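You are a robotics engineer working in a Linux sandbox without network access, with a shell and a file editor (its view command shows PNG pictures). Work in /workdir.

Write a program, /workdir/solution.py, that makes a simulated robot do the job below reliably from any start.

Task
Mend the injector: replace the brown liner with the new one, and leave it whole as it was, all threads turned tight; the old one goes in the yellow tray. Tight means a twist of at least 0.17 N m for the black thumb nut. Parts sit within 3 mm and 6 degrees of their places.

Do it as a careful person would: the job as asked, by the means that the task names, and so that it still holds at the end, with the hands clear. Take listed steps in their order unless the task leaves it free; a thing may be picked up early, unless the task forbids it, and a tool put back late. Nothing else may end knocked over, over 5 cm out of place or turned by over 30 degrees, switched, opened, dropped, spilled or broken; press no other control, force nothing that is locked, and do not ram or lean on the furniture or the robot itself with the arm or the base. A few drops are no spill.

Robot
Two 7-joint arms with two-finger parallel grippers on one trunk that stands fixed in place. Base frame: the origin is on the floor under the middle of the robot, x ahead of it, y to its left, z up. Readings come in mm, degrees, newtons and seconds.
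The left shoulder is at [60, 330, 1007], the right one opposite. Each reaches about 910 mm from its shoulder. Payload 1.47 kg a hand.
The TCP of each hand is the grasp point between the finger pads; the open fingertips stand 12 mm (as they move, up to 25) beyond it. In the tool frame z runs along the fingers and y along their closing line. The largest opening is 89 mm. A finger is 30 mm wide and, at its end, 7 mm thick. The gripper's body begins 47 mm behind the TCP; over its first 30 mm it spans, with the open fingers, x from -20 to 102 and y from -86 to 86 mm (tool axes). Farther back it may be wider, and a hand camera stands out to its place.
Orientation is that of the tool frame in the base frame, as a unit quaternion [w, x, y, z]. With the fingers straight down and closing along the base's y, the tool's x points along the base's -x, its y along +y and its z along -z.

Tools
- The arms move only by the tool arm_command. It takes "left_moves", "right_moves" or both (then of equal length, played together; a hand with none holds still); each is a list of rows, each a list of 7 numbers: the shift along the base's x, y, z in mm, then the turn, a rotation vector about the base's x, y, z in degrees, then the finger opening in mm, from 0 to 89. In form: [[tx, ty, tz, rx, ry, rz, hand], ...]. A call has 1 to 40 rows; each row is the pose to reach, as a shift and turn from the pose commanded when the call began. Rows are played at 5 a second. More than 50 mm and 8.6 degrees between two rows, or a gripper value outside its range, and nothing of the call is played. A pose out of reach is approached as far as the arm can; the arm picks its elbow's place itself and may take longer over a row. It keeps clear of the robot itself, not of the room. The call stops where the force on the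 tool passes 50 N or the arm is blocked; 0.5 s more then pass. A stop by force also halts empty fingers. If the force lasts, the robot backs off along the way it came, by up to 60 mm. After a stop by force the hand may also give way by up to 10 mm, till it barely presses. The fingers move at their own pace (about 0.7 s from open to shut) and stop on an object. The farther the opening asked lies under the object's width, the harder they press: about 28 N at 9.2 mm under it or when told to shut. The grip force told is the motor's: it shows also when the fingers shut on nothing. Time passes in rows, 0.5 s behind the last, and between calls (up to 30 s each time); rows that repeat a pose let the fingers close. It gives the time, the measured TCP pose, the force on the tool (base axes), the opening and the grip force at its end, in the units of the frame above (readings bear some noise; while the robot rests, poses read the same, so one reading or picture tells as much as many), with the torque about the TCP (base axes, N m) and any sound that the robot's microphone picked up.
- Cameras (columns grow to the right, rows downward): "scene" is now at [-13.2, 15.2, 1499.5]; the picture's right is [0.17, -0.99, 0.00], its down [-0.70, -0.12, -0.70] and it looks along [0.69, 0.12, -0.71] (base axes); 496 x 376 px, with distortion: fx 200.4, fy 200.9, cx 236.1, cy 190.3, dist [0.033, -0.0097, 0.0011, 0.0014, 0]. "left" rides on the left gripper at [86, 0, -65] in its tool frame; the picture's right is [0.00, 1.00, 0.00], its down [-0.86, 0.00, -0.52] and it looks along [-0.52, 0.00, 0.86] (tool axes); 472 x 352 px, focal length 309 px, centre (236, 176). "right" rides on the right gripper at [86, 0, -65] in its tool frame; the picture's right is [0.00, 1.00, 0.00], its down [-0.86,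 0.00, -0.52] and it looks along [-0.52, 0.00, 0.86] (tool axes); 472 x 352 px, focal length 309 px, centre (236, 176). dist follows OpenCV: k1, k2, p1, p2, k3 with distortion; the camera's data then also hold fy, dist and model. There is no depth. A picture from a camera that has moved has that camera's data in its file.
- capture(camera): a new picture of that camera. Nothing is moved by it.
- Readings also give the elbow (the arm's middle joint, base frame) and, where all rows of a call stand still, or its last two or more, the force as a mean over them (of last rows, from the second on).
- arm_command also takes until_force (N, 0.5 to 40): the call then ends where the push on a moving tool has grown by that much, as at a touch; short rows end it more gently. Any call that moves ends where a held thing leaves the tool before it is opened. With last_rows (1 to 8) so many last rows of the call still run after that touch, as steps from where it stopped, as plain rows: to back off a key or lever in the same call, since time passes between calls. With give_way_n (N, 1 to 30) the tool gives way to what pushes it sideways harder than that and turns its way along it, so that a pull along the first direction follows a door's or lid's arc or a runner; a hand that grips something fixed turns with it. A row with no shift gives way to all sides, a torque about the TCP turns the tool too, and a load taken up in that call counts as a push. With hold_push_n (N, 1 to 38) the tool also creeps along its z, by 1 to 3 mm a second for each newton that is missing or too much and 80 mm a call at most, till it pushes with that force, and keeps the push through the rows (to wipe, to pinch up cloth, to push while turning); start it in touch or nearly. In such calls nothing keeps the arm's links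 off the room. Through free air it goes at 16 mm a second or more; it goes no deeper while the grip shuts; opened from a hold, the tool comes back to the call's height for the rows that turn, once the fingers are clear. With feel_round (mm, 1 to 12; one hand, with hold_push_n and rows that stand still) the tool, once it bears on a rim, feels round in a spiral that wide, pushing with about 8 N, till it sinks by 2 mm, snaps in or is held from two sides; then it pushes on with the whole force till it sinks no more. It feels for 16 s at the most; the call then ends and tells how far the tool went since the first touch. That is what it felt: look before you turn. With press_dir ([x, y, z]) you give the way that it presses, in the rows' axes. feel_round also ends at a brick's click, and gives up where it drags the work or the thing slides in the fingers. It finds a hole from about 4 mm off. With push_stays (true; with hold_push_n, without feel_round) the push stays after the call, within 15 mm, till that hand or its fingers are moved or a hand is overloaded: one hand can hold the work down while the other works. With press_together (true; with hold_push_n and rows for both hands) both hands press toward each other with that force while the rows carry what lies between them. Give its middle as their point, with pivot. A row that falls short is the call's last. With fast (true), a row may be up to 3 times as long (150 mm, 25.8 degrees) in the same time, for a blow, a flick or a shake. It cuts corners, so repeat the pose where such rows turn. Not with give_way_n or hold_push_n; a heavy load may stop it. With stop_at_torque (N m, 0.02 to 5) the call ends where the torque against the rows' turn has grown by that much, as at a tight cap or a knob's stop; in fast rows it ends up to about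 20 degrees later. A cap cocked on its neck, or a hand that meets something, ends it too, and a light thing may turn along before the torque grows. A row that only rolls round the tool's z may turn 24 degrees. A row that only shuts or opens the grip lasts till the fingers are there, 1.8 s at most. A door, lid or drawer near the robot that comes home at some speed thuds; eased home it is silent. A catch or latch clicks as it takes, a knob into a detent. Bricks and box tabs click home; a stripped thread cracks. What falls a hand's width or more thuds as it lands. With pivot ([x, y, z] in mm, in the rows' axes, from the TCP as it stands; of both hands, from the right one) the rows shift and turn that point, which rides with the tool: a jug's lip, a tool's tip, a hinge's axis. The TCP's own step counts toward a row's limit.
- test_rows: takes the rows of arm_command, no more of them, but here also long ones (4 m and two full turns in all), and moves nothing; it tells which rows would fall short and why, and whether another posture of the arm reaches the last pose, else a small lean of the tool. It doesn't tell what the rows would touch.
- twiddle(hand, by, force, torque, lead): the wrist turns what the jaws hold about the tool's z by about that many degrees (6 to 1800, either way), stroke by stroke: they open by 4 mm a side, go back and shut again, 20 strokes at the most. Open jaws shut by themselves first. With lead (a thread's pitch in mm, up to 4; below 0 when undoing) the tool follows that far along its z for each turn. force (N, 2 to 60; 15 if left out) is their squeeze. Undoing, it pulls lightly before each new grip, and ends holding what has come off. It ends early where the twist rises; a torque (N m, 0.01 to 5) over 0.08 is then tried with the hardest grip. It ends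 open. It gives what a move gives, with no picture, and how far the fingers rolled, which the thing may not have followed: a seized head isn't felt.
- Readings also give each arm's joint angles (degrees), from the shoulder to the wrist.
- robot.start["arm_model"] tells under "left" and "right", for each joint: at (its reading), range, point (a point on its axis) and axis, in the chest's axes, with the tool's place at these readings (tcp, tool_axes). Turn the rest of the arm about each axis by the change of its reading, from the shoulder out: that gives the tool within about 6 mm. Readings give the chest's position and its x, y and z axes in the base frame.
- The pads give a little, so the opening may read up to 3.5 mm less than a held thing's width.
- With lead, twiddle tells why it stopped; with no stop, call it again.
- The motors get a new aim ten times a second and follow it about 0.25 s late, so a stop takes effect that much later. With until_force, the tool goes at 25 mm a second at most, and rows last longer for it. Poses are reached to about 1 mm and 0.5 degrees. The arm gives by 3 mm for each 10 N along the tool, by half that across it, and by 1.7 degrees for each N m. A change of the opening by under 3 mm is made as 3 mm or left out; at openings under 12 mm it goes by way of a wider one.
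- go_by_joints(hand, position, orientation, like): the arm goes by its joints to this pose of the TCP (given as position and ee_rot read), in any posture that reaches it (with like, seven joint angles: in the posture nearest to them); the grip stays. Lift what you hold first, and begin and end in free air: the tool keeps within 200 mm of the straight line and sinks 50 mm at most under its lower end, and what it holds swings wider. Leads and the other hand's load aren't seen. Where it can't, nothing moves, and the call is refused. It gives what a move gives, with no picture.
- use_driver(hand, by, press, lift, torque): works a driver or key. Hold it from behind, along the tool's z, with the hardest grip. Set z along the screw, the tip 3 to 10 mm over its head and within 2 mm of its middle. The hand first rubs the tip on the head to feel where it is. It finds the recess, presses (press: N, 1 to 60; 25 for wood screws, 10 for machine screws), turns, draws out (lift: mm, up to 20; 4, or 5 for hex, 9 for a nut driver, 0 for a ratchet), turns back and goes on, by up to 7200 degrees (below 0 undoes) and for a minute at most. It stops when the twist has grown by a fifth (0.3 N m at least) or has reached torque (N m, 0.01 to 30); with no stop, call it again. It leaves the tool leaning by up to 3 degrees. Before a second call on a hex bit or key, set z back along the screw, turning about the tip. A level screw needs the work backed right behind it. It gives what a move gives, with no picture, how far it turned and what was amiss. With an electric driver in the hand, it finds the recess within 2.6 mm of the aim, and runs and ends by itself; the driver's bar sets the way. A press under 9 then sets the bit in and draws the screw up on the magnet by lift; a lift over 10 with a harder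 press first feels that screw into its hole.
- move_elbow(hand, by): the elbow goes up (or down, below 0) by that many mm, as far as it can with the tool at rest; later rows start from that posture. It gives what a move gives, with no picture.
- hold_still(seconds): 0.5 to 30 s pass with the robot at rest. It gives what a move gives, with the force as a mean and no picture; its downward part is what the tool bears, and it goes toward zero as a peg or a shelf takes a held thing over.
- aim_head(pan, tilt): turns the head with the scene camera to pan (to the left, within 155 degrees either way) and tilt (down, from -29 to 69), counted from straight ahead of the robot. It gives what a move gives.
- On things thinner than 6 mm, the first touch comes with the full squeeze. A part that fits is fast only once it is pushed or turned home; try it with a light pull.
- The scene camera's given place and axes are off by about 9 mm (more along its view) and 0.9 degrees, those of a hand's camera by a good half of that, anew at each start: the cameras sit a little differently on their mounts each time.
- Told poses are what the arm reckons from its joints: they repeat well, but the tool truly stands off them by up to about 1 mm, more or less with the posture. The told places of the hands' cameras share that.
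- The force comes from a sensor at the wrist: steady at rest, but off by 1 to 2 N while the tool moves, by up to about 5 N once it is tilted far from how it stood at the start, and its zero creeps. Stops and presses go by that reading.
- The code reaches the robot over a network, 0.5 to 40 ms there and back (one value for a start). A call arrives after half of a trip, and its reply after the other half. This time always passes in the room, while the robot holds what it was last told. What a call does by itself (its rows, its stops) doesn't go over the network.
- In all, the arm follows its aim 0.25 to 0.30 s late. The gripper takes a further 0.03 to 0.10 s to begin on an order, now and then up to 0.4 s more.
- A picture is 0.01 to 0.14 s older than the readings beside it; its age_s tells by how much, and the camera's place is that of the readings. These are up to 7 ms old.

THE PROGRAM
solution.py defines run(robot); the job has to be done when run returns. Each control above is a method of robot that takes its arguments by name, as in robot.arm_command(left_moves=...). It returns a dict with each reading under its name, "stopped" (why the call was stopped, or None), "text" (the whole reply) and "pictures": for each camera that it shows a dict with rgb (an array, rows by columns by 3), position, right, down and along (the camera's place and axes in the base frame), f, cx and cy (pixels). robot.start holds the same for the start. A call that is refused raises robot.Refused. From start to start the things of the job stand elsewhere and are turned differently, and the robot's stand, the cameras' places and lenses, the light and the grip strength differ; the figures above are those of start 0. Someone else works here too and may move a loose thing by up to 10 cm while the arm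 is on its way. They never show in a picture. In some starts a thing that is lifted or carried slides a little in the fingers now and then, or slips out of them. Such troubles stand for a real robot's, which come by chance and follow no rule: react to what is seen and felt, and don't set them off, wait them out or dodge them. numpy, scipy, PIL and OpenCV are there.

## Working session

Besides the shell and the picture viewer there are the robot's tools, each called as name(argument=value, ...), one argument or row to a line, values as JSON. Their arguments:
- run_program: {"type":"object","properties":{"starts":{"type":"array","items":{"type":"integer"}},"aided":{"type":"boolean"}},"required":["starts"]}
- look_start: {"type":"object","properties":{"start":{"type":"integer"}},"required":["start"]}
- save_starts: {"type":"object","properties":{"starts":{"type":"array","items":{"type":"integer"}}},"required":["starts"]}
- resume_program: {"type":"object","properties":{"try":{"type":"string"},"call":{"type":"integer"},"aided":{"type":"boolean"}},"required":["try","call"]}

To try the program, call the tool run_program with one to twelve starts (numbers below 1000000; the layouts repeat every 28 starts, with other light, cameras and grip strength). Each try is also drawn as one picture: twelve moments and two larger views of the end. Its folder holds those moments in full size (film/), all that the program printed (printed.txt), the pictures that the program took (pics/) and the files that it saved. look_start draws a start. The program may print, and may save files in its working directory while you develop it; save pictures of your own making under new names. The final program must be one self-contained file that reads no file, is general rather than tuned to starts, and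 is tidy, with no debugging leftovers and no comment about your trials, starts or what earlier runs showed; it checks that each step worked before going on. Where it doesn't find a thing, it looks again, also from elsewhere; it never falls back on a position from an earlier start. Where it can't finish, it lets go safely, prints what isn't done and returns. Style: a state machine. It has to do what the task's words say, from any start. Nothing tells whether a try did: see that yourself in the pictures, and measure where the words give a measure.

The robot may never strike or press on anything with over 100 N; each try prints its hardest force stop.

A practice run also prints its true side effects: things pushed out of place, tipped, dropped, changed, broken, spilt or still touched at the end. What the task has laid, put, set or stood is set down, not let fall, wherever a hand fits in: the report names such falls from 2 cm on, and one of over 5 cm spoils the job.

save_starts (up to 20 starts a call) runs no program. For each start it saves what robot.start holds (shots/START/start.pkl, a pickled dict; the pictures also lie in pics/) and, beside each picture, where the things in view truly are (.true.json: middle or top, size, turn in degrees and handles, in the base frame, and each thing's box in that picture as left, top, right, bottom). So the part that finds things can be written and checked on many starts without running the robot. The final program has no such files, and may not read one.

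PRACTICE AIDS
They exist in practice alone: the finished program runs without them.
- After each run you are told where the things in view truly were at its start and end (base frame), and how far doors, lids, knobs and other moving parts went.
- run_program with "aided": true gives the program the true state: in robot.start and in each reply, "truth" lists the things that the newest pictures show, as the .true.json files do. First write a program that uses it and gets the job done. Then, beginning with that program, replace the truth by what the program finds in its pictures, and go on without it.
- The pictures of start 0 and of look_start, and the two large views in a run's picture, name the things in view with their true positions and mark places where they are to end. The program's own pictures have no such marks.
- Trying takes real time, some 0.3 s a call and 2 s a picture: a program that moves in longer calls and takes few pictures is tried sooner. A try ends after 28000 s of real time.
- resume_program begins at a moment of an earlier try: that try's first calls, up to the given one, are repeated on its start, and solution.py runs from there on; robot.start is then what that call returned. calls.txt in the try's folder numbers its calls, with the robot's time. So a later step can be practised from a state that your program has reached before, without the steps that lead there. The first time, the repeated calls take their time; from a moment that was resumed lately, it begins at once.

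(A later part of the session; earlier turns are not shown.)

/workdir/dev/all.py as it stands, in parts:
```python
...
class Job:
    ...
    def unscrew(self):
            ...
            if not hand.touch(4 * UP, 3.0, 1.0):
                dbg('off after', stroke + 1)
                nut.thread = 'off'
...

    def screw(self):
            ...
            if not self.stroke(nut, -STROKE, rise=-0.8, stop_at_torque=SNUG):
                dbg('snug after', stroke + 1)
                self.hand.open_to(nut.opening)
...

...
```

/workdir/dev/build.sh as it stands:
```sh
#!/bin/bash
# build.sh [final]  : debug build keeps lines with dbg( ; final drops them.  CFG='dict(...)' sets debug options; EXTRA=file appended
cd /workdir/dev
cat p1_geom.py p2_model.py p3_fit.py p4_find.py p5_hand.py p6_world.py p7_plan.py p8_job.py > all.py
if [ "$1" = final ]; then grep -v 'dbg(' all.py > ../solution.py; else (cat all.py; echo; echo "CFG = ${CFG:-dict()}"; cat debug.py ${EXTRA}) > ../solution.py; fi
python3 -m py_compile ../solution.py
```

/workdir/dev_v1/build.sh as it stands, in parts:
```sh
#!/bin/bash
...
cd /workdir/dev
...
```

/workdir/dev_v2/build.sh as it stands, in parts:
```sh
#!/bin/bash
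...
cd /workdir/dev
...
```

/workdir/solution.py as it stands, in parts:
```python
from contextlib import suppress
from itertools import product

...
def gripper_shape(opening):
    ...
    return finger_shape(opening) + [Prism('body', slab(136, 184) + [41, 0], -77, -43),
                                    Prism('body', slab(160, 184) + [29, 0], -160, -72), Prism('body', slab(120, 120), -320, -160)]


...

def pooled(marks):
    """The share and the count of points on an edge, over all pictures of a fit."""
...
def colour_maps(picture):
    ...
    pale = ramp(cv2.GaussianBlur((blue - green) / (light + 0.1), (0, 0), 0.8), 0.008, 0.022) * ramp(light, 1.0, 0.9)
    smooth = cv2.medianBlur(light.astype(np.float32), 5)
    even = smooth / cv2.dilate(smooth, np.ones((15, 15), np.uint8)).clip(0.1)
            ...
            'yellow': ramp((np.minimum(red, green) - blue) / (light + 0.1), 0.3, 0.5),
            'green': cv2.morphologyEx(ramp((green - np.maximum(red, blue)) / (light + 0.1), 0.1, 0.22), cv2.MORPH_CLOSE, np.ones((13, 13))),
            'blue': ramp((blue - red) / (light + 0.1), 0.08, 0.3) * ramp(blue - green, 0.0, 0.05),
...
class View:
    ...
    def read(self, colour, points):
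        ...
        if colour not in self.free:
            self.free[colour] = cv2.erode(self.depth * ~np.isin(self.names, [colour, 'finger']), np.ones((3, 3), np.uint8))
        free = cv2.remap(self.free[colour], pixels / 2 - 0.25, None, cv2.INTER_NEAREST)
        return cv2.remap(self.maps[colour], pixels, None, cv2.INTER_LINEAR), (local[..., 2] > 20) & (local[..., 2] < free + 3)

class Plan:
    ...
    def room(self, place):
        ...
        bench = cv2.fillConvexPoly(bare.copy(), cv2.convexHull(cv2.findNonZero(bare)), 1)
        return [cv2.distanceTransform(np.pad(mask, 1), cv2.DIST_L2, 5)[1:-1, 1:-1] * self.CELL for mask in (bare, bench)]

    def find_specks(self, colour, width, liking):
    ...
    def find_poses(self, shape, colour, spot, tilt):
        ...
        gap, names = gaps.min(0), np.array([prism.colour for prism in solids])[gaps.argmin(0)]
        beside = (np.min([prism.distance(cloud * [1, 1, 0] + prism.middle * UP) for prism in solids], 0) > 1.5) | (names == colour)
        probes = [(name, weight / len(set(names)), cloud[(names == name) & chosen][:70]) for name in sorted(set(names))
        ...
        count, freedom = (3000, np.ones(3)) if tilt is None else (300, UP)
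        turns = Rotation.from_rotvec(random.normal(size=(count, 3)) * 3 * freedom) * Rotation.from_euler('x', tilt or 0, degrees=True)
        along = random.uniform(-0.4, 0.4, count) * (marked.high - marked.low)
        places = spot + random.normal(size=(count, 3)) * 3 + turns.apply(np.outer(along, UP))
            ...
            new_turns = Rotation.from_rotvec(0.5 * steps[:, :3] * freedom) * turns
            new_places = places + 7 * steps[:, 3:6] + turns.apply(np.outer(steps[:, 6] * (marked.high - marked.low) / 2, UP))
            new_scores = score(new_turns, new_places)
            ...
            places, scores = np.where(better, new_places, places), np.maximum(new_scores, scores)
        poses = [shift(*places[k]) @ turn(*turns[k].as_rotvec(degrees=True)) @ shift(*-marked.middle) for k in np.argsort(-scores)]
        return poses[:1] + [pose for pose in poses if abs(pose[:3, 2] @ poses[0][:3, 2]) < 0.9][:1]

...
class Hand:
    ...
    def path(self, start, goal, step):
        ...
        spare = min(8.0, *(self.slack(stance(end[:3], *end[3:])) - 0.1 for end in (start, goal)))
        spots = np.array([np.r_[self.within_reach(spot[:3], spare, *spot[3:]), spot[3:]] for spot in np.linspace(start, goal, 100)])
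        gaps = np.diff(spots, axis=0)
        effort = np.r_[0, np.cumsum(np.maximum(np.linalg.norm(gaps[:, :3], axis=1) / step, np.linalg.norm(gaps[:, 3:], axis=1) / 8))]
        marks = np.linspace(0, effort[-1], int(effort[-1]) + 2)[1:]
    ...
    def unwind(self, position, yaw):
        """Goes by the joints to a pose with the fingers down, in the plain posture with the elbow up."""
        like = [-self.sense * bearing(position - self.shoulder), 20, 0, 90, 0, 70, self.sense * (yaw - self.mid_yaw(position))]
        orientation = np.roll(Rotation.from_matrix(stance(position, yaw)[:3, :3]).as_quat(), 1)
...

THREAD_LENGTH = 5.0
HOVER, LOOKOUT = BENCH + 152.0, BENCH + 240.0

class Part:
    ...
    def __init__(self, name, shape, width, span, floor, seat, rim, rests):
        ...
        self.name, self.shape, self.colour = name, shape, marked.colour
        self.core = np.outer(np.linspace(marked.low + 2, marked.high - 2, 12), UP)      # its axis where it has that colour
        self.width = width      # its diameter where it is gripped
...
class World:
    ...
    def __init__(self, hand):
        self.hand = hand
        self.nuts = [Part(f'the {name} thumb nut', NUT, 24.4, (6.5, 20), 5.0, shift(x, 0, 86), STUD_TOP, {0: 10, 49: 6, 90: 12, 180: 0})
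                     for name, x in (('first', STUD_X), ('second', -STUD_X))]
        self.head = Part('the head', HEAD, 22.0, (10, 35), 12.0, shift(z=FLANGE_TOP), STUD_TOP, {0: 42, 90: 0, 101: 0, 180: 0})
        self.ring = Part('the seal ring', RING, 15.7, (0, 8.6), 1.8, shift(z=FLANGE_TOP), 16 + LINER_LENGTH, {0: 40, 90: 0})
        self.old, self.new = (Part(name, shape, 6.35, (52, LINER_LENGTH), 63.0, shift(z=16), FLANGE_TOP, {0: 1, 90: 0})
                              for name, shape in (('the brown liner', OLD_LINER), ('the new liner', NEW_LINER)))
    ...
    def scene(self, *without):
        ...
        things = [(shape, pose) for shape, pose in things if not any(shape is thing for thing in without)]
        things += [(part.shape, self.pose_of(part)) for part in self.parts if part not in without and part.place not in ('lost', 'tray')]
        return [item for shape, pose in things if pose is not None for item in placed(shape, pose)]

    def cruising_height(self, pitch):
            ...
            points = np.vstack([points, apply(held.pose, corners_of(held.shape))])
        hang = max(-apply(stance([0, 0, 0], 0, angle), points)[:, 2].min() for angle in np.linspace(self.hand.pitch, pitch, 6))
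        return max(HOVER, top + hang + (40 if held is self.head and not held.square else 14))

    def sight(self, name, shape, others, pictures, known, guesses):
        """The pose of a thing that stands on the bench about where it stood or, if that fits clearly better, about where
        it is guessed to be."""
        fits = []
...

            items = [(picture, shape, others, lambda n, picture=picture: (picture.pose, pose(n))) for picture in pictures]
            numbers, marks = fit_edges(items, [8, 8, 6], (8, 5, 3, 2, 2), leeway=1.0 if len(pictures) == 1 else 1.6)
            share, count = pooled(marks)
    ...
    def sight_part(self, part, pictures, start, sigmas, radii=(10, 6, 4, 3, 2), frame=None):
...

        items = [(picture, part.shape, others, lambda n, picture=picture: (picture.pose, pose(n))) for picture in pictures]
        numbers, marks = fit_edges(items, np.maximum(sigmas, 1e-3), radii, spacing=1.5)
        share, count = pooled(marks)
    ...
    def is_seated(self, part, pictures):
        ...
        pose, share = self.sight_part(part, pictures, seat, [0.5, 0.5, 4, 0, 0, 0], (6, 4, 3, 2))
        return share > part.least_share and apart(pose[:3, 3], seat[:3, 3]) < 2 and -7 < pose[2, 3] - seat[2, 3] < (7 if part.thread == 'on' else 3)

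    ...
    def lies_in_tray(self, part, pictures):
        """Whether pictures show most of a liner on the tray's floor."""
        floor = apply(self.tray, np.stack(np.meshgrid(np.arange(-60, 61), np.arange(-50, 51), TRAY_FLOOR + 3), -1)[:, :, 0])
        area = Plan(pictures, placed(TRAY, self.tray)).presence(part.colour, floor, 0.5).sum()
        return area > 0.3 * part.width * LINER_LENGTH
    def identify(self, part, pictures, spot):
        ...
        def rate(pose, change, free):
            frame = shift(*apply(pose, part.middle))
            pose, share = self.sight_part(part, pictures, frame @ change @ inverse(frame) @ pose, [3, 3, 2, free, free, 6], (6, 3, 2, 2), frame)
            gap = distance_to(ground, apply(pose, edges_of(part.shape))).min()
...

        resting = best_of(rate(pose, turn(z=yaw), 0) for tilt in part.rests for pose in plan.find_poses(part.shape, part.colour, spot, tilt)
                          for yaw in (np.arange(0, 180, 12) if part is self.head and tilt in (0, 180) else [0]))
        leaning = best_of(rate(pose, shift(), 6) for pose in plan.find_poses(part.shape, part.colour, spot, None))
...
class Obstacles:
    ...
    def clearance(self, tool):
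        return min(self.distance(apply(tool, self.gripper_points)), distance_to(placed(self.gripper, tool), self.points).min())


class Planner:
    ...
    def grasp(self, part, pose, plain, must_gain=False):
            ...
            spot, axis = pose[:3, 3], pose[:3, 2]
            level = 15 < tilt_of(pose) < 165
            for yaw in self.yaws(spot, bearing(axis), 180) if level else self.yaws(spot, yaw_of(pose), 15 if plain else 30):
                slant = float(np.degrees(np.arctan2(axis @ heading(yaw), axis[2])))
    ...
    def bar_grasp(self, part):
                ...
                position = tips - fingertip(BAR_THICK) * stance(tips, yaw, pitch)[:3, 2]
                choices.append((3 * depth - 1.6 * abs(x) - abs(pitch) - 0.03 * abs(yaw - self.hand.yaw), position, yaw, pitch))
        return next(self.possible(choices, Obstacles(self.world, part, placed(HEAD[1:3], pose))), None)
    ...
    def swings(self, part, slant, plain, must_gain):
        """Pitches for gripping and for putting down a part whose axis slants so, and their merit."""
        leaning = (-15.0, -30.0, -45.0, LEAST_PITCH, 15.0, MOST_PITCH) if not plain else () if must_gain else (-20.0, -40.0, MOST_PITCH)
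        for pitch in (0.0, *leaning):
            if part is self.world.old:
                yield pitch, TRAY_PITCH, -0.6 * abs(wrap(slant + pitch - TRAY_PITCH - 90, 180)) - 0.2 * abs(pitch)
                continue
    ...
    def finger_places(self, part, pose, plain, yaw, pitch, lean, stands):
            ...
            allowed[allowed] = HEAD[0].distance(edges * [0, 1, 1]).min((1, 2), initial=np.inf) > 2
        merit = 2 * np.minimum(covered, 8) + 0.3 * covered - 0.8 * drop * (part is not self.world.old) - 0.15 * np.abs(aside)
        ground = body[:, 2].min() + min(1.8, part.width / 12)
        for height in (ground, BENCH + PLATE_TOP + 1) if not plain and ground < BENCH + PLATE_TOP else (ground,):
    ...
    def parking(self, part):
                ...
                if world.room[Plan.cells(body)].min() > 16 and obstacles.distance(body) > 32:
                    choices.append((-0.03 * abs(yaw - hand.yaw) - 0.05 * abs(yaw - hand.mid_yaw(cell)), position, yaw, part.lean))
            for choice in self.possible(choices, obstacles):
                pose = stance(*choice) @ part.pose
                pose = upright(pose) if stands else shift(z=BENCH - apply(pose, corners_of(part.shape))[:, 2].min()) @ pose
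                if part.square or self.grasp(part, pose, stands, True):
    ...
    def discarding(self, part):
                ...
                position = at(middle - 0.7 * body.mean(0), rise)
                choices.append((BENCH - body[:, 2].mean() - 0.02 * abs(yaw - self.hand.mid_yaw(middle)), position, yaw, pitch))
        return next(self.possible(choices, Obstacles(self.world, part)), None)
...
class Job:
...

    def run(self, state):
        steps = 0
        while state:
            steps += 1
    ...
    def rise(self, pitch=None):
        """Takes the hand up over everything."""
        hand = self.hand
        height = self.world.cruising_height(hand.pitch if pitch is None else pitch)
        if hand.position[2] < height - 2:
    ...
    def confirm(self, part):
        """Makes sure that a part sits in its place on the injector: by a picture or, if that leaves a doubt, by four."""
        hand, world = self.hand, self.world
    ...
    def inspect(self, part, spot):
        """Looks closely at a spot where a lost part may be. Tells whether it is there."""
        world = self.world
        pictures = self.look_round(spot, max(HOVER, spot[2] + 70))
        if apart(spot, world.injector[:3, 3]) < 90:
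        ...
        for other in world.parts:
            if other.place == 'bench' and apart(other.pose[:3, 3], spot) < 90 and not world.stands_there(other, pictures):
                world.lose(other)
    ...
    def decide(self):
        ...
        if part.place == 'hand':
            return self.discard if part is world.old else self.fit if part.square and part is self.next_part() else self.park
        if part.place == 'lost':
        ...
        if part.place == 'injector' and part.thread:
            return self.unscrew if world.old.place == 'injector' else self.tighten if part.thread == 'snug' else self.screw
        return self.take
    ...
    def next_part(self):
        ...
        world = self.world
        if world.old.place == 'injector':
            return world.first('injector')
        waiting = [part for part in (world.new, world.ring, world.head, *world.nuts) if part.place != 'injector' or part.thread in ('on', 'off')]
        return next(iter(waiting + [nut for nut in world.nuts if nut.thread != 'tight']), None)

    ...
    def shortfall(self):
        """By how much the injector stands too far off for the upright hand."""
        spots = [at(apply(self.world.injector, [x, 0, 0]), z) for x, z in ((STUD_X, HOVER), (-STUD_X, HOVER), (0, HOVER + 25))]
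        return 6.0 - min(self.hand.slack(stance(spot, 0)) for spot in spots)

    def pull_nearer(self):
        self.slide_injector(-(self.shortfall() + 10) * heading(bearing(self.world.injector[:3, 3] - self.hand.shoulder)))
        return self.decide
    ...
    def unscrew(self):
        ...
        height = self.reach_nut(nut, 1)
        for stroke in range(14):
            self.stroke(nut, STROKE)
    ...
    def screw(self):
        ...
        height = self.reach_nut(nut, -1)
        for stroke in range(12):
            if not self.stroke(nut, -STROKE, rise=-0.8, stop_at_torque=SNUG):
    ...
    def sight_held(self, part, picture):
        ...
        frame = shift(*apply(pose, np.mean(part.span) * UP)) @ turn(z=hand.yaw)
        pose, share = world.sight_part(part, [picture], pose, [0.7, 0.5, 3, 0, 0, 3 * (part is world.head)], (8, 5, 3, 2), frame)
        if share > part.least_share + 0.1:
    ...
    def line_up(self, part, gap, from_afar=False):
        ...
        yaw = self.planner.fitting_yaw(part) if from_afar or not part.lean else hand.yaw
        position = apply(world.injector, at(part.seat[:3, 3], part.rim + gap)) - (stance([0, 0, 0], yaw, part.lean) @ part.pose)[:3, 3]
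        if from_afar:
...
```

```bash
cd /workdir; rm -rf dev_v3; cp -r dev dev_v3; cd dev; cat > /tmp/tidy.py <<'EOF'
import glob
files={f:open(f).read() for f in sorted(glob.glob('p[1-8]_*.py'))}
def sub(old,new):
    hits=[f for f,s in files.items() if old in s]
    assert len(hits)==1 and files[hits[0]].count(old)==1,(old,hits)
    files[hits[0]]=files[hits[0]].replace(old,new)

sub('from contextlib import suppress\n','''"""Replaces the liner of an injector.

The left hand undoes both thumb nuts, sets them, the head and the seal ring down on the bench, lays the brown liner in
the yellow tray, puts the new liner in, fits the ring, the head and the nuts again and tightens the nuts against the
twist at the wrist. Things are found by their colours and placed by laying their outlines on the hand camera's
pictures. Job is the state machine: `decide` picks each next state from where the parts are, and a step that fails
its check leads by way of `recover` and `search` back to it.
"""

from contextlib import suppress
''')
sub('''                                    Prism('body', slab(160, 184) + [29, 0], -160, -72), Prism('body', slab(120, 120), -320, -160)]''',
'''                                    Prism('body', slab(160, 184) + [29, 0], -160, -72),
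                                    Prism('body', slab(120, 120), -320, -160)]''')
sub('''    smooth = cv2.medianBlur(light''','''    greenish = ramp((green - np.maximum(red, blue)) / (light + 0.1), 0.1, 0.22)
    smooth = cv2.medianBlur(light''')
sub('''cv2.morphologyEx(ramp((green - np.maximum(red, blue)) / (light + 0.1), 0.1, 0.22), cv2.MORPH_CLOSE''','cv2.morphologyEx(greenish, cv2.MORPH_CLOSE')
sub('''            self.free[colour] = cv2.erode(self.depth * ~np.isin(self.names, [colour, 'finger']), np.ones((3, 3), np.uint8))''',
'''            telling = ~np.isin(self.names, [colour, 'finger'])
            self.free[colour] = cv2.erode(self.depth * telling, np.ones((3, 3), np.uint8))''')
sub('''        return cv2.remap(self.maps[colour], pixels, None, cv2.INTER_LINEAR), (local[..., 2] > 20) & (local[..., 2] < free + 3)''',
'''        told = (local[..., 2] > 20) & (local[..., 2] < free + 3)
        return cv2.remap(self.maps[colour], pixels, None, cv2.INTER_LINEAR), told''')
sub('''[1:-1, 1:-1] * self.CELL for mask in (bare, bench)]''','''[1:-1, 1:-1] * self.CELL
                for mask in (bare, bench)]''')
sub('''        beside = (np.min([prism.distance(cloud * [1, 1, 0] + prism.middle * UP) for prism in solids], 0) > 1.5) | (names == colour)''',
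'''        sideways = np.min([prism.distance(cloud * [1, 1, 0] + prism.middle * UP) for prism in solids], 0)
        beside = (sideways > 1.5) | (names == colour)''')
sub('''        turns = Rotation.from_rotvec(random.normal(size=(count, 3)) * 3 * freedom) * Rotation.from_euler('x', tilt or 0, degrees=True)
        along = random.uniform(-0.4, 0.4, count) * (marked.high - marked.low)''',
'''        tilted, span = Rotation.from_euler('x', tilt or 0, degrees=True), marked.high - marked.low
        turns = Rotation.from_rotvec(random.normal(size=(count, 3)) * 3 * freedom) * tilted
        along = random.uniform(-0.4, 0.4, count) * span''')
sub('steps[:, 6] * (marked.high - marked.low) / 2','steps[:, 6] * span / 2')
sub(''' @ shift(*-marked.middle) for k in np.argsort(-scores)]''',''' @ shift(*-marked.middle)
                 for k in np.argsort(-scores)]''')
sub('''spot[3:]] for spot in np.linspace(start, goal, 100)])''','''spot[3:]]
                          for spot in np.linspace(start, goal, 100)])''')
sub('''        gaps = np.diff(spots, axis=0)
        effort = np.r_[0, np.cumsum(np.maximum(np.linalg.norm(gaps[:, :3], axis=1) / step, np.linalg.norm(gaps[:, 3:], axis=1) / 8))]''',
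'''        shifts, turns = (np.linalg.norm(gaps, axis=1) for gaps in np.hsplit(np.diff(spots, axis=0), [3]))
        effort = np.r_[0, np.cumsum(np.maximum(shifts / step, turns / 8))]''')
sub('''        like = [-self.sense * bearing(position - self.shoulder), 20, 0, 90, 0, 70, self.sense * (yaw - self.mid_yaw(position))]''',
'''        first, last = -bearing(position - self.shoulder), yaw - self.mid_yaw(position)
        like = [self.sense * first, 20, 0, 90, 0, 70, self.sense * last]''')
sub('UP)      # its axis where it has that colour','UP)  # its axis where it has that colour')
sub('''        self.nuts = [Part(f'the {name} thumb nut', NUT, 24.4, (6.5, 20), 5.0, shift(x, 0, 86), STUD_TOP, {0: 10, 49: 6, 90: 12, 180: 0})
''','''        self.nuts = [Part(f'the {name} thumb nut', NUT, width=24.4, span=(6.5, 20), floor=5.0,
                          seat=shift(x, 0, NUT_SEAT), rim=STUD_TOP, rests={0: 10, 49: 6, 90: 12, 180: 0})
''')
sub('''HEAD, 22.0, (10, 35), 12.0, shift(z=FLANGE_TOP), STUD_TOP, {0: 42, 90: 0, 101: 0, 180: 0})''',
'''HEAD, width=22.0, span=(10, 35), floor=12.0,
                         seat=shift(z=FLANGE_TOP), rim=STUD_TOP, rests={0: 42, 90: 0, 101: 0, 180: 0})''')
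sub('''RING, 15.7, (0, 8.6), 1.8, shift(z=FLANGE_TOP), 16 + LINER_LENGTH, {0: 40, 90: 0})''',
'''RING, width=15.7, span=(0, 8.6), floor=1.8,
                         seat=shift(z=FLANGE_TOP), rim=LINER_SEAT + LINER_LENGTH, rests={0: 40, 90: 0})''')
sub('''shape, 6.35, (52, LINER_LENGTH), 63.0, shift(z=16), FLANGE_TOP, {0: 1, 90: 0})''',
'''shape, width=6.35, span=(52, LINER_LENGTH), floor=63.0,
                                   seat=shift(z=LINER_SEAT), rim=FLANGE_TOP, rests={0: 1, 90: 0})''')
sub('THREAD_LENGTH = 5.0\n','LINER_SEAT, NUT_SEAT, THREAD_LENGTH = 16.0, FLANGE_TOP + BAR_THICK, 5.0\n')
sub('''self.pose_of(part)) for part in self.parts if part not in without and''','''self.pose_of(part)) for part in self.parts
                   if part not in without and''')
sub('''[:, 2].min() for angle in np.linspace(self.hand.pitch, pitch, 6))''','''[:, 2].min()
                   for angle in np.linspace(self.hand.pitch, pitch, 6))''')
sub('''fits clearly better, about where
        it is guessed''','''fits clearly better, about
        where it is guessed''')
sub('''            items = [(picture, shape, others, lambda n, picture=picture: (picture.pose, pose(n))) for picture in pictures]
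            numbers, marks = fit_edges(items, [8, 8, 6], (8, 5, 3, 2, 2), leeway=1.0 if len(pictures) == 1 else 1.6)''',
'''            numbers, marks = fit_edges(steady_views(pictures, shape, others, pose), [8, 8, 6], (8, 5, 3, 2, 2),
                                       leeway=1.0 if len(pictures) == 1 else 1.6)''')
sub('''        items = [(picture, part.shape, others, lambda n, picture=picture: (picture.pose, pose(n))) for picture in pictures]
''','''        items = steady_views(pictures, part.shape, others, pose)
''')
sub('''def pooled(marks):''','''def steady_views(pictures, shape, others, pose):
    """The items of a fit in which the cameras stay, and pose(numbers) places the shape."""
    return [(picture, shape, others, lambda n, camera=picture.pose: (camera, pose(n))) for picture in pictures]


def pooled(marks):''')
sub('''        return share > part.least_share and apart(pose[:3, 3], seat[:3, 3]) < 2 and -7 < pose[2, 3] - seat[2, 3] < (7 if part.thread == 'on' else 3)''',
'''        aside, over = apart(pose[:3, 3], seat[:3, 3]), pose[2, 3] - seat[2, 3]
        return share > part.least_share and aside < 2 and -7 < over < (7 if part.thread == 'on' else 3)''')
sub('''        floor = apply(self.tray, np.stack(np.meshgrid(np.arange(-60, 61), np.arange(-50, 51), TRAY_FLOOR + 3), -1)[:, :, 0])
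        area = Plan(pictures, placed(TRAY, self.tray)).presence(part.colour, floor, 0.5).sum()''',
'''        floor = np.stack(np.meshgrid(np.arange(-60, 61), np.arange(-50, 51), TRAY_FLOOR + 3), -1)[:, :, 0]
        area = Plan(pictures, placed(TRAY, self.tray)).presence(part.colour, apply(self.tray, floor), 0.5).sum()''')
sub('''            pose, share = self.sight_part(part, pictures, frame @ change @ inverse(frame) @ pose, [3, 3, 2, free, free, 6], (6, 3, 2, 2), frame)''',
'''            start = frame @ change @ inverse(frame) @ pose
            pose, share = self.sight_part(part, pictures, start, [3, 3, 2, free, free, 6], (6, 3, 2, 2), frame)''')
sub('''for tilt in part.rests for pose in plan.find_poses''','''for tilt in part.rests
                          for pose in plan.find_poses''')
sub('''        return min(self.distance(apply(tool, self.gripper_points)), distance_to(''','''        return min(self.distance(apply(tool, self.gripper_points)),
                   distance_to(''')
sub('''            level = 15 < tilt_of(pose) < 165
            for yaw in self.yaws(spot, bearing(axis), 180) if level else self.yaws(spot, yaw_of(pose), 15 if plain else 30):''',
'''            first, spacing = (bearing(axis), 180) if 15 < tilt_of(pose) < 165 else (yaw_of(pose), 15 if plain else 30)
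            for yaw in self.yaws(spot, first, spacing):''')
sub('''                choices.append((3 * depth - 1.6 * abs(x) - abs(pitch) - 0.03 * abs(yaw - self.hand.yaw), position, yaw, pitch))''',
'''                merit = 3 * depth - 1.6 * abs(x) - abs(pitch) - 0.03 * abs(yaw - self.hand.yaw)
                choices.append((merit, position, yaw, pitch))''')
sub('''        leaning = (-15.0, -30.0, -45.0, LEAST_PITCH, 15.0, MOST_PITCH) if not plain else () if must_gain else (-20.0, -40.0, MOST_PITCH)
''','''        leaning = (-15.0, -30.0, -45.0, LEAST_PITCH, 15.0, MOST_PITCH)
        if plain:
            leaning = () if must_gain else (-20.0, -40.0, MOST_PITCH)
''')
sub('''        merit = 2 * np.minimum(covered, 8) + 0.3 * covered - 0.8 * drop * (part is not self.world.old) - 0.15 * np.abs(aside)''',
'''        merit = 2 * np.minimum(covered, 8) + 0.3 * covered - 0.8 * drop * (part is not self.world.old)
        merit -= 0.15 * np.abs(aside)''')
sub('''                    choices.append((-0.03 * abs(yaw - hand.yaw) - 0.05 * abs(yaw - hand.mid_yaw(cell)), position, yaw, part.lean))''',
'''                    merit = -0.03 * abs(yaw - hand.yaw) - 0.05 * abs(yaw - hand.mid_yaw(cell))
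                    choices.append((merit, position, yaw, part.lean))''')
sub('''                pose = upright(pose) if stands else shift(z=BENCH - apply(pose, corners_of(part.shape))[:, 2].min()) @ pose''',
'''                gap = apply(pose, corners_of(part.shape))[:, 2].min() - BENCH
                pose = upright(pose) if stands else shift(z=-gap) @ pose''')
sub('''                choices.append((BENCH - body[:, 2].mean() - 0.02 * abs(yaw - self.hand.mid_yaw(middle)), position, yaw, pitch))''',
'''                merit = BENCH - body[:, 2].mean() - 0.02 * abs(yaw - self.hand.mid_yaw(middle))
                choices.append((merit, position, yaw, pitch))''')
sub('''"""Makes sure that a part sits in its place on the injector: by a picture or, if that leaves a doubt, by four."""''',
'''"""Makes sure that a part sits in its place on the injector: by one picture or, in doubt, by four."""''')
sub('''            if other.place == 'bench' and apart(other.pose[:3, 3], spot) < 90 and not world.stands_there(other, pictures):''',
'''            near = other.place == 'bench' and apart(other.pose[:3, 3], spot) < 90
            if near and not world.stands_there(other, pictures):''')
sub('''            return self.discard if part is world.old else self.fit if part.square and part is self.next_part() else self.park''',
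'''            if part is world.old:
                return self.discard
            return self.fit if part.square and part is self.next_part() else self.park''')
sub('''            return self.unscrew if world.old.place == 'injector' else self.tighten if part.thread == 'snug' else self.screw''',
'''            if world.old.place == 'injector':
                return self.unscrew
            return self.tighten if part.thread == 'snug' else self.screw''')
sub('''*world.nuts) if part.place != 'injector' or part.thread''','''*world.nuts)
                   if part.place != 'injector' or part.thread''')
sub('''z) for x, z in ((STUD_X, HOVER), (-STUD_X''','''z)
                 for x, z in ((STUD_X, HOVER), (-STUD_X''')
sub('''        self.slide_injector(-(self.shortfall() + 10) * heading(bearing(self.world.injector[:3, 3] - self.hand.shoulder)))''',
'''        """Slides the injector toward the shoulder, just far enough."""
        outward = heading(bearing(self.world.injector[:3, 3] - self.hand.shoulder))
        self.slide_injector(-(self.shortfall() + 10) * outward)''')
sub('''        hand = self.hand
        hand.roll(hand.mid_yaw(hand.position) - way * STROKE / 2 - hand.yaw, opening=nut.opening, rise=height - hand.position[2])''',
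'''        """Opens the fingers round a nut, and turns the wrist back for another stroke that way."""
        hand = self.hand
        degrees = hand.mid_yaw(hand.position) - way * STROKE / 2 - hand.yaw
        hand.roll(degrees, opening=nut.opening, rise=height - hand.position[2])''')
sub('''        pose, share = world.sight_part(part, [picture], pose, [0.7, 0.5, 3, 0, 0, 3 * (part is world.head)], (8, 5, 3, 2), frame)''',
'''        sigmas = [0.7, 0.5, 3, 0, 0, 3 * (part is world.head)]
        pose, share = world.sight_part(part, [picture], pose, sigmas, (8, 5, 3, 2), frame)''')
sub('''        position = apply(world.injector, at(part.seat[:3, 3], part.rim + gap)) - (stance([0, 0, 0], yaw, part.lean) @ part.pose)[:3, 3]''',
'''        foot = (stance([0, 0, 0], yaw, part.lean) @ part.pose)[:3, 3]
        position = apply(world.injector, at(part.seat[:3, 3], part.rim + gap)) - foot''')
sub('''        world = self.world
        undone = [f'{part.name} is not in its place' for part in world.parts if part.place''','''        """Prints what isn't done."""
        world = self.world
        undone = [f'{part.name} is not in its place' for part in world.parts
                  if part.place''')
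sub('for stroke in range(14):','for _ in range(14):'); sub("dbg('off after', stroke + 1)","dbg('off after', _ + 1)")
sub('for stroke in range(12):','for _ in range(12):'); sub("dbg('snug after', stroke + 1)","dbg('snug after', _ + 1)")
sub('''    def run(self, state):
''','''    def run(self, state):
        """Goes from state to state. A trouble leads to `recover`; too many, or a hopeless one, to `give_up`."""
''')
for f,s in files.items(): open(f,'w').write(s)
EOF
python3 /tmp/tidy.py && ./build.sh final && python3 /tmp/lint.py; awk 'length>120 && !/dbg\(/ {print FILENAME":"FNR":"$0}' p*.py; grep -n -i "start [0-9]\|trial\|debug\|run 0\|dbg" ../solution.py
```

```text
unused defs []
unread attrs set()
1763 lines; >120: 0 >130: 0 max 120
triple blanks []
no doc ['__init__', '__init__', '__init__', '__init__', '__init__', '__init__', '__init__']
```

```bash
cd /workdir; cp solution.py final_v3.py
```

```text
(no output)
```

run_program(
  starts=[114,115,116,117,118,119,120,121,122,123,124,125],
)

```text
start 114: the program ran to its end; ended at 778 s after 372 calls; force stops 0; side effects: none; picture: runs/030_start114/film.png
truly, at the start (base frame, mm): injector body middle [733.0, 204.0, 799.0], turned -91.0 degrees; new liner middle [681.0, 358.0, 793.0], turned -94.0 degrees; injector head middle [733.0, 204.0, 844.0], turned -91.0 degrees; black thumb nut middle [733.0, 249.0, 846.0], turned -91.0 degrees; black thumb nut middle [732.0, 159.0, 846.0], turned -91.0 degrees; split scrap top [645.0, -85.0, 754.0], turned -84.0 degrees; yellow tray middle [645.0, -85.0, 762.0], turned -84.0 degrees
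truly, at the end (base frame, mm): injector body middle [732.0, 204.0, 799.0], turned -91.0 degrees; injector head middle [732.0, 204.0, 844.0], turned -92.0 degrees; black thumb nut middle [733.0, 249.0, 846.0], turned -92.0 degrees; black thumb nut middle [731.0, 159.0, 846.0], turned -91.0 degrees; brown liner middle [660.0, -86.0, 757.0], turned 68.0 degrees; split scrap top [646.0, -85.0, 754.0], turned -84.0 degrees; liner holder middle [681.0, 358.0, 767.0], turned -94.0 degrees
The injector is mended.

start 115: the program ran to its end; ended at 752 s after 371 calls; force stops 0; side effects: none; picture: runs/030_start115/film.png
truly, at the start (base frame, mm): injector body middle [567.0, 80.0, 799.0], turned -83.0 degrees; new liner middle [683.0, 311.0, 793.0], turned -95.0 degrees; injector head middle [567.0, 80.0, 844.0], turned -83.0 degrees; black thumb nut middle [561.0, 125.0, 846.0], turned -83.0 degrees; black thumb nut middle [572.0, 36.0, 846.0], turned -83.0 degrees; split scrap top [643.0, -135.0, 754.0], turned -94.0 degrees; yellow tray middle [643.0, -135.0, 762.0], turned -94.0 degrees; liner holder middle [683.0, 311.0, 767.0], turned -95.0 degrees
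truly, at the end (base frame, mm): injector body middle [567.0, 81.0, 799.0], turned -83.0 degrees; injector head middle [567.0, 81.0, 844.0], turned -83.0 degrees; black thumb nut middle [562.0, 126.0, 846.0], turned 22.0 degrees; black thumb nut middle [572.0, 36.0, 846.0], turned -53.0 degrees; brown liner middle [657.0, -139.0, 757.0], turned 66.0 degrees; split scrap top [643.0, -135.0, 754.0], turned -94.0 degrees; liner holder middle [683.0, 311.0, 767.0], turned -95.0 degrees
The injector is mended.

start 116: the program ran to its end; ended at 765 s after 372 calls; force stops 0; side effects: none; picture: runs/030_start116/film.png
truly, at the start (base frame, mm): injector body middle [606.0, 79.0, 799.0], turned -62.0 degrees; new liner middle [614.0, 277.0, 793.0], turned -95.0 degrees; injector head middle [606.0, 79.0, 844.0], turned -62.0 degrees; black thumb nut middle [585.0, 119.0, 846.0], turned -62.0 degrees; black thumb nut middle [627.0, 39.0, 846.0], turned -62.0 degrees; split scrap top [629.0, -180.0, 754.0], turned -112.0 degrees; liner holder middle [614.0, 277.0, 767.0], turned -95.0 degrees; yellow tray middle [629.0, -180.0, 762.0], turned -112.0 degrees
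truly, at the end (base frame, mm): injector body middle [606.0, 79.0, 799.0], turned -61.0 degrees; injector head middle [606.0, 79.0, 844.0], turned -61.0 degrees; black thumb nut middle [585.0, 118.0, 846.0], turned 92.0 degrees; black thumb nut middle [628.0, 39.0, 846.0], turned 73.0 degrees; brown liner middle [641.0, -186.0, 757.0], turned 63.0 degrees; split scrap top [629.0, -181.0, 754.0], turned -112.0 degrees; liner holder middle [614.0, 277.0, 767.0], turned -95.0 degrees
The injector is mended.

start 117: the program ran to its end; ended at 787 s after 391 calls; force stops 0; side effects: none; picture: runs/030_start117/film.png
truly, at the start (base frame, mm): injector body middle [549.0, 16.0, 799.0], turned -120.0 degrees; new liner middle [631.0, 223.0, 793.0], turned -82.0 degrees; injector head middle [549.0, 16.0, 844.0], turned -120.0 degrees; black thumb nut middle [571.0, 55.0, 846.0], turned -120.0 degrees; black thumb nut middle [526.0, -23.0, 846.0], turned -120.0 degrees; split scrap top [642.0, -209.0, 754.0], turned -83.0 degrees; liner holder middle [631.0, 223.0, 767.0], turned -82.0 degrees; yellow tray middle [642.0, -209.0, 762.0], turned -83.0 degrees
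truly, at the end (base frame, mm): injector body middle [549.0, 16.0, 799.0], turned -121.0 degrees; injector head middle [549.0, 15.0, 844.0], turned -121.0 degrees; black thumb nut middle [573.0, 54.0, 846.0], turned -45.0 degrees; black thumb nut middle [526.0, -23.0, 846.0], turned -94.0 degrees; brown liner middle [657.0, -210.0, 757.0], turned -88.0 degrees; split scrap top [642.0, -209.0, 754.0], turned -83.0 degrees; liner holder middle [631.0, 223.0, 767.0], turned -82.0 degrees
discard: the tray isn't where it was
The injector is mended.

start 118: the program ran to its end; ended at 788 s after 385 calls; force stops 0; side effects: none; picture: runs/030_start118/film.png
truly, at the start (base frame, mm): injector body middle [520.0, 132.0, 799.0], turned -51.0 degrees; new liner middle [597.0, 370.0, 793.0], turned -81.0 degrees; injector head middle [520.0, 132.0, 844.0], turned -51.0 degrees; black thumb nut middle [492.0, 167.0, 846.0], turned -51.0 degrees; black thumb nut middle [549.0, 97.0, 846.0], turned -51.0 degrees; split scrap top [571.0, -70.0, 754.0], turned -85.0 degrees; yellow tray middle [571.0, -70.0, 762.0], turned -85.0 degrees; liner holder middle [597.0, 370.0, 767.0], turned -81.0 degrees; headspace cap middle [805.0, -110.0, 821.0], turned -90.0 degrees; headspace cap middle [813.0, -162.0, 821.0], turned -90.0 degrees; headspace cap middle [805.0, -214.0, 821.0], turned -90.0 degrees; vial cap middle [804.0, -50.0, 782.0], turned -90.0 degrees; headspace vial middle [805.0, -110.0, 787.0], turned -90.0 degrees
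truly, at the end (base frame, mm): injector body middle [520.0, 133.0, 799.0], turned -51.0 degrees; injector head middle [520.0, 134.0, 844.0], turned -51.0 degrees; black thumb nut middle [491.0, 168.0, 846.0], turned 24.0 degrees; black thumb nut middle [548.0, 98.0, 846.0], turned 3.0 degrees; brown liner middle [583.0, -75.0, 757.0], turned 67.0 degrees; split scrap top [571.0, -70.0, 754.0], turned -85.0 degrees; liner holder middle [597.0, 370.0, 767.0], turned -81.0 degrees
The injector is mended.

start 119: the program ran to its end; ended at 830 s after 406 calls; force stops 0; side effects: none; picture: runs/030_start119/film.png
truly, at the start (base frame, mm): injector body middle [573.0, 80.0, 799.0], turned -35.0 degrees; new liner middle [618.0, 262.0, 793.0], turned -97.0 degrees; injector head middle [573.0, 80.0, 844.0], turned -35.0 degrees; black thumb nut middle [536.0, 106.0, 846.0], turned -35.0 degrees; black thumb nut middle [610.0, 54.0, 846.0], turned -35.0 degrees; split scrap top [640.0, -175.0, 754.0], turned -77.0 degrees; liner holder middle [618.0, 262.0, 767.0], turned -97.0 degrees; yellow tray middle [640.0, -175.0, 762.0], turned -77.0 degrees
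truly, at the end (base frame, mm): injector body middle [573.0, 80.0, 799.0], turned -35.0 degrees; injector head middle [574.0, 80.0, 844.0], turned -35.0 degrees; black thumb nut middle [536.0, 106.0, 846.0], turned 118.0 degrees; black thumb nut middle [610.0, 54.0, 846.0], turned 140.0 degrees; brown liner middle [652.0, -166.0, 757.0], turned -88.0 degrees; split scrap top [639.0, -175.0, 754.0], turned -77.0 degrees; liner holder middle [618.0, 262.0, 767.0], turned -97.0 degrees
take: the fingers shut to 11.6 mm instead of 22.0
The injector is mended.

start 120: the program ran to its end; ended at 778 s after 384 calls; force stops 0; side effects: none; picture: runs/030_start120/film.png
truly, at the start (base frame, mm): injector body middle [549.0, 195.0, 799.0], turned -63.0 degrees; new liner middle [640.0, 364.0, 793.0], turned -101.0 degrees; injector head middle [549.0, 195.0, 844.0], turned -63.0 degrees; black thumb nut middle [529.0, 235.0, 846.0], turned -63.0 degrees; black thumb nut middle [569.0, 155.0, 846.0], turned -63.0 degrees; split scrap top [614.0, -70.0, 754.0], turned -100.0 degrees; liner holder middle [640.0, 364.0, 767.0], turned -101.0 degrees; yellow tray middle [614.0, -70.0, 762.0], turned -100.0 degrees
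truly, at the end (base frame, mm): injector body middle [550.0, 194.0, 799.0], turned -64.0 degrees; injector head middle [550.0, 195.0, 844.0], turned -64.0 degrees; black thumb nut middle [530.0, 235.0, 846.0], turned -21.0 degrees; black thumb nut middle [570.0, 154.0, 846.0], turned 14.0 degrees; brown liner middle [629.0, -71.0, 757.0], turned 84.0 degrees; split scrap top [614.0, -70.0, 754.0], turned -100.0 degrees; liner holder middle [640.0, 364.0, 767.0], turned -101.0 degrees
park: it slipped out of the fingers
The injector is mended.

start 121: the program ran to its end; ended at 779 s after 393 calls; force stops 0; side effects: none; picture: runs/030_start121/film.png
truly, at the start (base frame, mm): injector body middle [576.0, 119.0, 799.0], turned -69.0 degrees; new liner middle [670.0, 362.0, 793.0], turned -82.0 degrees; injector head middle [576.0, 119.0, 844.0], turned -69.0 degrees; black thumb nut middle [560.0, 161.0, 846.0], turned -69.0 degrees; black thumb nut middle [592.0, 77.0, 846.0], turned -69.0 degrees; split scrap top [626.0, -100.0, 754.0], turned -82.0 degrees; yellow tray middle [626.0, -100.0, 762.0], turned -82.0 degrees; liner holder middle [670.0, 362.0, 767.0], turned -82.0 degrees
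truly, at the end (base frame, mm): injector body middle [575.0, 120.0, 799.0], turned -70.0 degrees; injector head middle [576.0, 121.0, 844.0], turned -69.0 degrees; black thumb nut middle [560.0, 163.0, 846.0], turned 47.0 degrees; black thumb nut middle [591.0, 78.0, 846.0], turned 92.0 degrees; brown liner middle [640.0, -98.0, 757.0], turned 98.0 degrees; split scrap top [626.0, -100.0, 754.0], turned -83.0 degrees; liner holder middle [670.0, 362.0, 767.0], turned -82.0 degrees
The injector is mended.

start 122: the program ran to its end; ended at 763 s after 373 calls; force stops 0; side effects: none; picture: runs/030_start122/film.png
truly, at the start (base frame, mm): injector body middle [582.0, 39.0, 799.0], turned -55.0 degrees; new liner middle [592.0, 268.0, 793.0], turned -109.0 degrees; injector head middle [582.0, 39.0, 844.0], turned -55.0 degrees; black thumb nut middle [556.0, 76.0, 846.0], turned -55.0 degrees; black thumb nut middle [608.0, 2.0, 846.0], turned -55.0 degrees; split scrap top [581.0, -136.0, 754.0], turned -98.0 degrees; yellow tray middle [581.0, -136.0, 762.0], turned -98.0 degrees; liner holder middle [592.0, 268.0, 767.0], turned -109.0 degrees
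truly, at the end (base frame, mm): injector body middle [579.0, 40.0, 799.0], turned -57.0 degrees; injector head middle [579.0, 40.0, 844.0], turned -57.0 degrees; black thumb nut middle [554.0, 77.0, 846.0], turned 84.0 degrees; black thumb nut middle [604.0, 2.0, 846.0], turned 8.0 degrees; brown liner middle [594.0, -140.0, 757.0], turned 78.0 degrees; split scrap top [582.0, -136.0, 754.0], turned -98.0 degrees; liner holder middle [592.0, 267.0, 767.0], turned -109.0 degrees
The injector is mended.

start 123: the program ran to its end; ended at 821 s after 418 calls; force stops 0; side effects: none; picture: runs/030_start123/film.png
truly, at the start (base frame, mm): injector body middle [651.0, 209.0, 799.0], turned -142.0 degrees; new liner middle [671.0, 353.0, 793.0], turned -90.0 degrees; injector head middle [651.0, 209.0, 844.0], turned -142.0 degrees; black thumb nut middle [686.0, 237.0, 846.0], turned -142.0 degrees; black thumb nut middle [615.0, 182.0, 846.0], turned -142.0 degrees; split scrap top [683.0, -38.0, 754.0], turned -75.0 degrees; liner holder middle [671.0, 353.0, 767.0], turned -90.0 degrees; yellow tray middle [683.0, -38.0, 762.0], turned -75.0 degrees
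truly, at the end (base frame, mm): injector body middle [649.0, 209.0, 799.0], turned -143.0 degrees; injector head middle [649.0, 209.0, 844.0], turned -143.0 degrees; black thumb nut middle [685.0, 236.0, 846.0], turned -131.0 degrees; black thumb nut middle [613.0, 182.0, 846.0], turned -50.0 degrees; split scrap top [683.0, -38.0, 754.0], turned -75.0 degrees; liner holder middle [671.0, 353.0, 767.0], turned -90.0 degrees
park: it slipped out of the fingers
The injector is mended.

start 124: the program ran to its end; ended at 754 s after 372 calls; force stops 0; side effects: none; picture: runs/030_start124/film.png
truly, at the start (base frame, mm): injector body middle [516.0, 68.0, 799.0], turned -109.0 degrees; new liner middle [581.0, 250.0, 793.0], turned -89.0 degrees; injector head middle [516.0, 68.0, 844.0], turned -109.0 degrees; black thumb nut middle [531.0, 110.0, 846.0], turned -109.0 degrees; black thumb nut middle [501.0, 25.0, 846.0], turned -109.0 degrees; split scrap top [536.0, -201.0, 754.0], turned -99.0 degrees; yellow tray middle [536.0, -201.0, 762.0], turned -99.0 degrees; liner holder middle [581.0, 250.0, 767.0], turned -89.0 degrees
truly, at the end (base frame, mm): injector body middle [517.0, 68.0, 799.0], turned -110.0 degrees; injector head middle [517.0, 68.0, 844.0], turned -110.0 degrees; black thumb nut middle [532.0, 111.0, 846.0], turned -51.0 degrees; black thumb nut middle [501.0, 26.0, 846.0], turned 17.0 degrees; brown liner middle [549.0, -208.0, 757.0], turned -107.0 degrees; split scrap top [536.0, -201.0, 754.0], turned -99.0 degrees; liner holder middle [581.0, 250.0, 767.0], turned -89.0 degrees
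The injector is mended.

start 125: the program ran to its end; ended at 788 s after 390 calls; force stops 0; side effects: none; picture: runs/030_start125/film.png
truly, at the start (base frame, mm): injector body middle [609.0, 43.0, 799.0], turned -115.0 degrees; new liner middle [582.0, 202.0, 793.0], turned -96.0 degrees; injector head middle [609.0, 43.0, 844.0], turned -115.0 degrees; black thumb nut middle [627.0, 84.0, 846.0], turned -115.0 degrees; black thumb nut middle [590.0, 3.0, 846.0], turned -115.0 degrees; split scrap top [584.0, -238.0, 754.0], turned -115.0 degrees; liner holder middle [582.0, 202.0, 767.0], turned -96.0 degrees; yellow tray middle [584.0, -238.0, 762.0], turned -115.0 degrees; injector leaflet middle [831.0, 220.0, 883.0], turned -93.0 degrees; headspace cap middle [805.0, -260.0, 821.0], turned -90.0 degrees; vial cap middle [804.0, -143.0, 782.0], turned -90.0 degrees; vial cap middle [804.0, -201.0, 782.0], turned -90.0 degrees
truly, at the end (base frame, mm): injector body middle [609.0, 43.0, 799.0], turned -115.0 degrees; injector head middle [609.0, 43.0, 844.0], turned -115.0 degrees; black thumb nut middle [628.0, 84.0, 846.0], turned 45.0 degrees; black thumb nut middle [590.0, 2.0, 846.0], turned -89.0 degrees; brown liner middle [593.0, -249.0, 757.0], turned -137.0 degrees; split scrap top [584.0, -239.0, 754.0], turned -115.0 degrees; liner holder middle [582.0, 201.0, 767.0], turned -96.0 degrees
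The injector is mended.
```

```bash
cd /workdir; ls runs/030_start114 runs/030_start114/pics | head -30; tail -60 runs/030_start114/calls.txt | cut -c1-170
```

```text
runs/030_start114:
calls.txt
film
film.png
pics
printed.txt
solution.py

runs/030_start114/pics:
000_left.json
000_left.png
000_right.json
000_right.png
000_scene.json
000_scene.png
005_left.json
005_left.png
007_left.json
007_left.png
009_left.json
009_left.png
012_left.json
012_left.png
014_left.json
014_left.png
016_left.json
016_left.png
019_left.json
019_left.png
021_left.json
313 681.7 s arm_command
314 685.4 s arm_command
315 689.2 s arm_command
316 693.2 s arm_command
317 697.2 s arm_command
318 701.0 s arm_command
319 704.7 s arm_command
320 708.5 s arm_command
321 712.3 s arm_command
322 716.3 s arm_command
323 718.0 s arm_command
324 719.1 s arm_command
325 720.3 s arm_command
326 720.3 s capture
327 721.8 s arm_command
328 721.8 s capture
329 723.5 s arm_command
330 724.5 s arm_command
331 727.7 s arm_command
332 728.9 s arm_command
333 730.4 s arm_command
334 731.6 s arm_command
335 732.8 s arm_command
336 734.0 s arm_command
337 735.1 s arm_command
338 736.3 s arm_command
339 737.5 s arm_command
340 738.7 s arm_command
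341 739.8 s arm_command
342 741.0 s arm_command
343 742.2 s arm_command
344 743.4 s arm_command
345 744.5 s arm_command
346 745.7 s arm_command
347 746.7 s arm_command
348 746.7 s capture
349 749.0 s arm_command
350 749.0 s capture
351 750.8 s arm_command
352 754.1 s arm_command
353 755.3 s arm_command
354 757.1 s arm_command
355 758.3 s arm_command
356 759.4 s arm_command
357 760.6 s arm_command
358 761.8 s arm_command
359 763.0 s arm_command
360 764.1 s arm_command
361 765.3 s arm_command
362 766.5 s arm_command
363 767.7 s arm_command
364 768.8 s arm_command
365 770.0 s arm_command
366 771.1 s arm_command
367 771.2 s capture
368 772.5 s arm_command
369 772.5 s capture
370 775.1 s arm_command
371 775.1 s capture
372 778.5 s arm_command
```

```bash
cd /workdir/dev; cat > /tmp/t2.py <<'EOF'
import pickle,glob,numpy as np
for d in sorted(glob.glob('/workdir/runs/0[12][0-9]_start*')):
    try: log=open(d+'/log.txt').read()
    except: continue
    if 'is mended' not in log: continue
    fs=sorted(glob.glob(d+'/v*.pkl'))
    t=pickle.load(open(fs[-1],'rb'))['truth']
    if not t: continue
    b=[x['yaw'] for x in t if x['name']=='injector body']; n=[x['yaw'] for x in t if x['name']=='black thumb nut']
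    tw=[l.split()[-2:] for l,m in zip(log.split('\n'),log.split('\n')[1:]) if ' twist ' in l and ' twist ' not in m]
    if b: print(d[14:], int(d.split('start')[1])%28, [int((y-b[0])%360) for y in n], tw)
EOF
python3 /tmp/t2.py
```

```text
017_start0 0 [104, 39] [['145.0', '0.25'], ['90.0', '0.28']]
017_start11 11 [58, 141] [['80.0', '0.32'], ['50.0', '0.29']]
017_start14 14 [17, 56] [['35.0', '0.28'], ['80.0', '0.33']]
017_start2 2 [353, 296] [['95.0', '0.39'], ['125.0', '0.24']]
017_start20 20 [181, 149] [['70.0', '0.31'], ['160.0', '0.24']]
017_start24 24 [122, 24] [['35.0', '0.28'], ['100.0', '0.3']]
017_start5 5 [11, 34] [['120.0', '0.31'], ['55.0', '0.32']]
017_start9 9 [46, 139] [['40.0', '0.28'], ['60.0', '0.28']]
018_start12 12 [314, 198] [['45.0', '0.3'], ['60.0', '0.3']]
018_start3 3 [75, 43] [['80.0', '0.36'], ['45.0', '0.32']]
018_start4 4 [169, 291] [['55.0', '0.28'], ['140.0', '0.25']]
018_start6 6 [65, 78] [['60.0', '0.3'], ['40.0', '0.28']]
020_start29 1 [0, 68] [['65.0', '0.32'], ['45.0', '0.28']]
020_start31 3 [86, 27] [['70.0', '0.35'], ['60.0', '0.3']]
020_start32 4 [169, 153] [['55.0', '0.31'], ['35.0', '0.29']]
020_start34 6 [69, 123] [['130.0', '0.23'], ['55.0', '0.31']]
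020_start35 7 [116, 206] [['135.0', '0.26'], ['145.0', '0.24']]
020_start36 8 [92, 175] [['55.0', '0.32'], ['120.0', '0.23']]
020_start38 10 [54, 58] [['130.0', '0.26'], ['60.0', '0.29']]
020_start40 12 [323, 168] [['120.0', '0.24'], ['60.0', '0.3']]
020_start41 13 [169, 20] [['105.0', '0.34'], ['125.0', '0.3']]
020_start43 15 [353, 88] [['155.0', '0.25'], ['110.0', '0.34']]
020_start46 18 [346, 125] [['40.0', '0.32'], ['75.0', '0.35']]
020_start47 19 [111, 106] [['55.0', '0.28'], ['55.0', '0.28']]
022_start56 0 [136, 27] [['85.0', '0.33'], ['100.0', '0.28']]
022_start58 2 [1, 358] [['55.0', '0.28'], ['85.0', '0.31']]
022_start59 3 [160, 19] [['30.0', '0.28'], ['190.0', '0.26']]
022_start67 11 [64, 60] [['75.0', '0.28'], ['160.0', '0.28']]
022_start69 13 [74, 6] [['85.0', '0.28'], ['110.0', '0.31']]
022_start75 19 [110, 105] [['55.0', '0.29'], ['55.0', '0.28']]
022_start77 21 [339, 164] [['40.0', '0.28'], ['55.0', '0.28']]
022_start81 25 [1, 25] [['60.0', '0.34'], ['90.0', '0.29']]
027_start103 19 [76, 157] [['60.0', '0.28'], ['30.0', '0.3']]
029_start1 1 [74, 164] [['45.0', '0.31'], ['70.0', '0.32']]
029_start13 13 [162, 7] [['125.0', '0.26'], ['80.0', '0.34']]
029_start16 16 [284, 106] [['95.0', '0.34'], ['55.0', '0.34']]
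029_start22 22 [76, 163] [['85.0', '0.33'], ['110.0', '0.3']]
029_start3 3 [104, 28] [['140.0', '0.28'], ['60.0', '0.3']]
029_start6 6 [71, 19] [['85.0', '0.28'], ['195.0', '0.24']]
029_start8 8 [117, 193] [['90.0', '0.32'], ['95.0', '0.32']]
```

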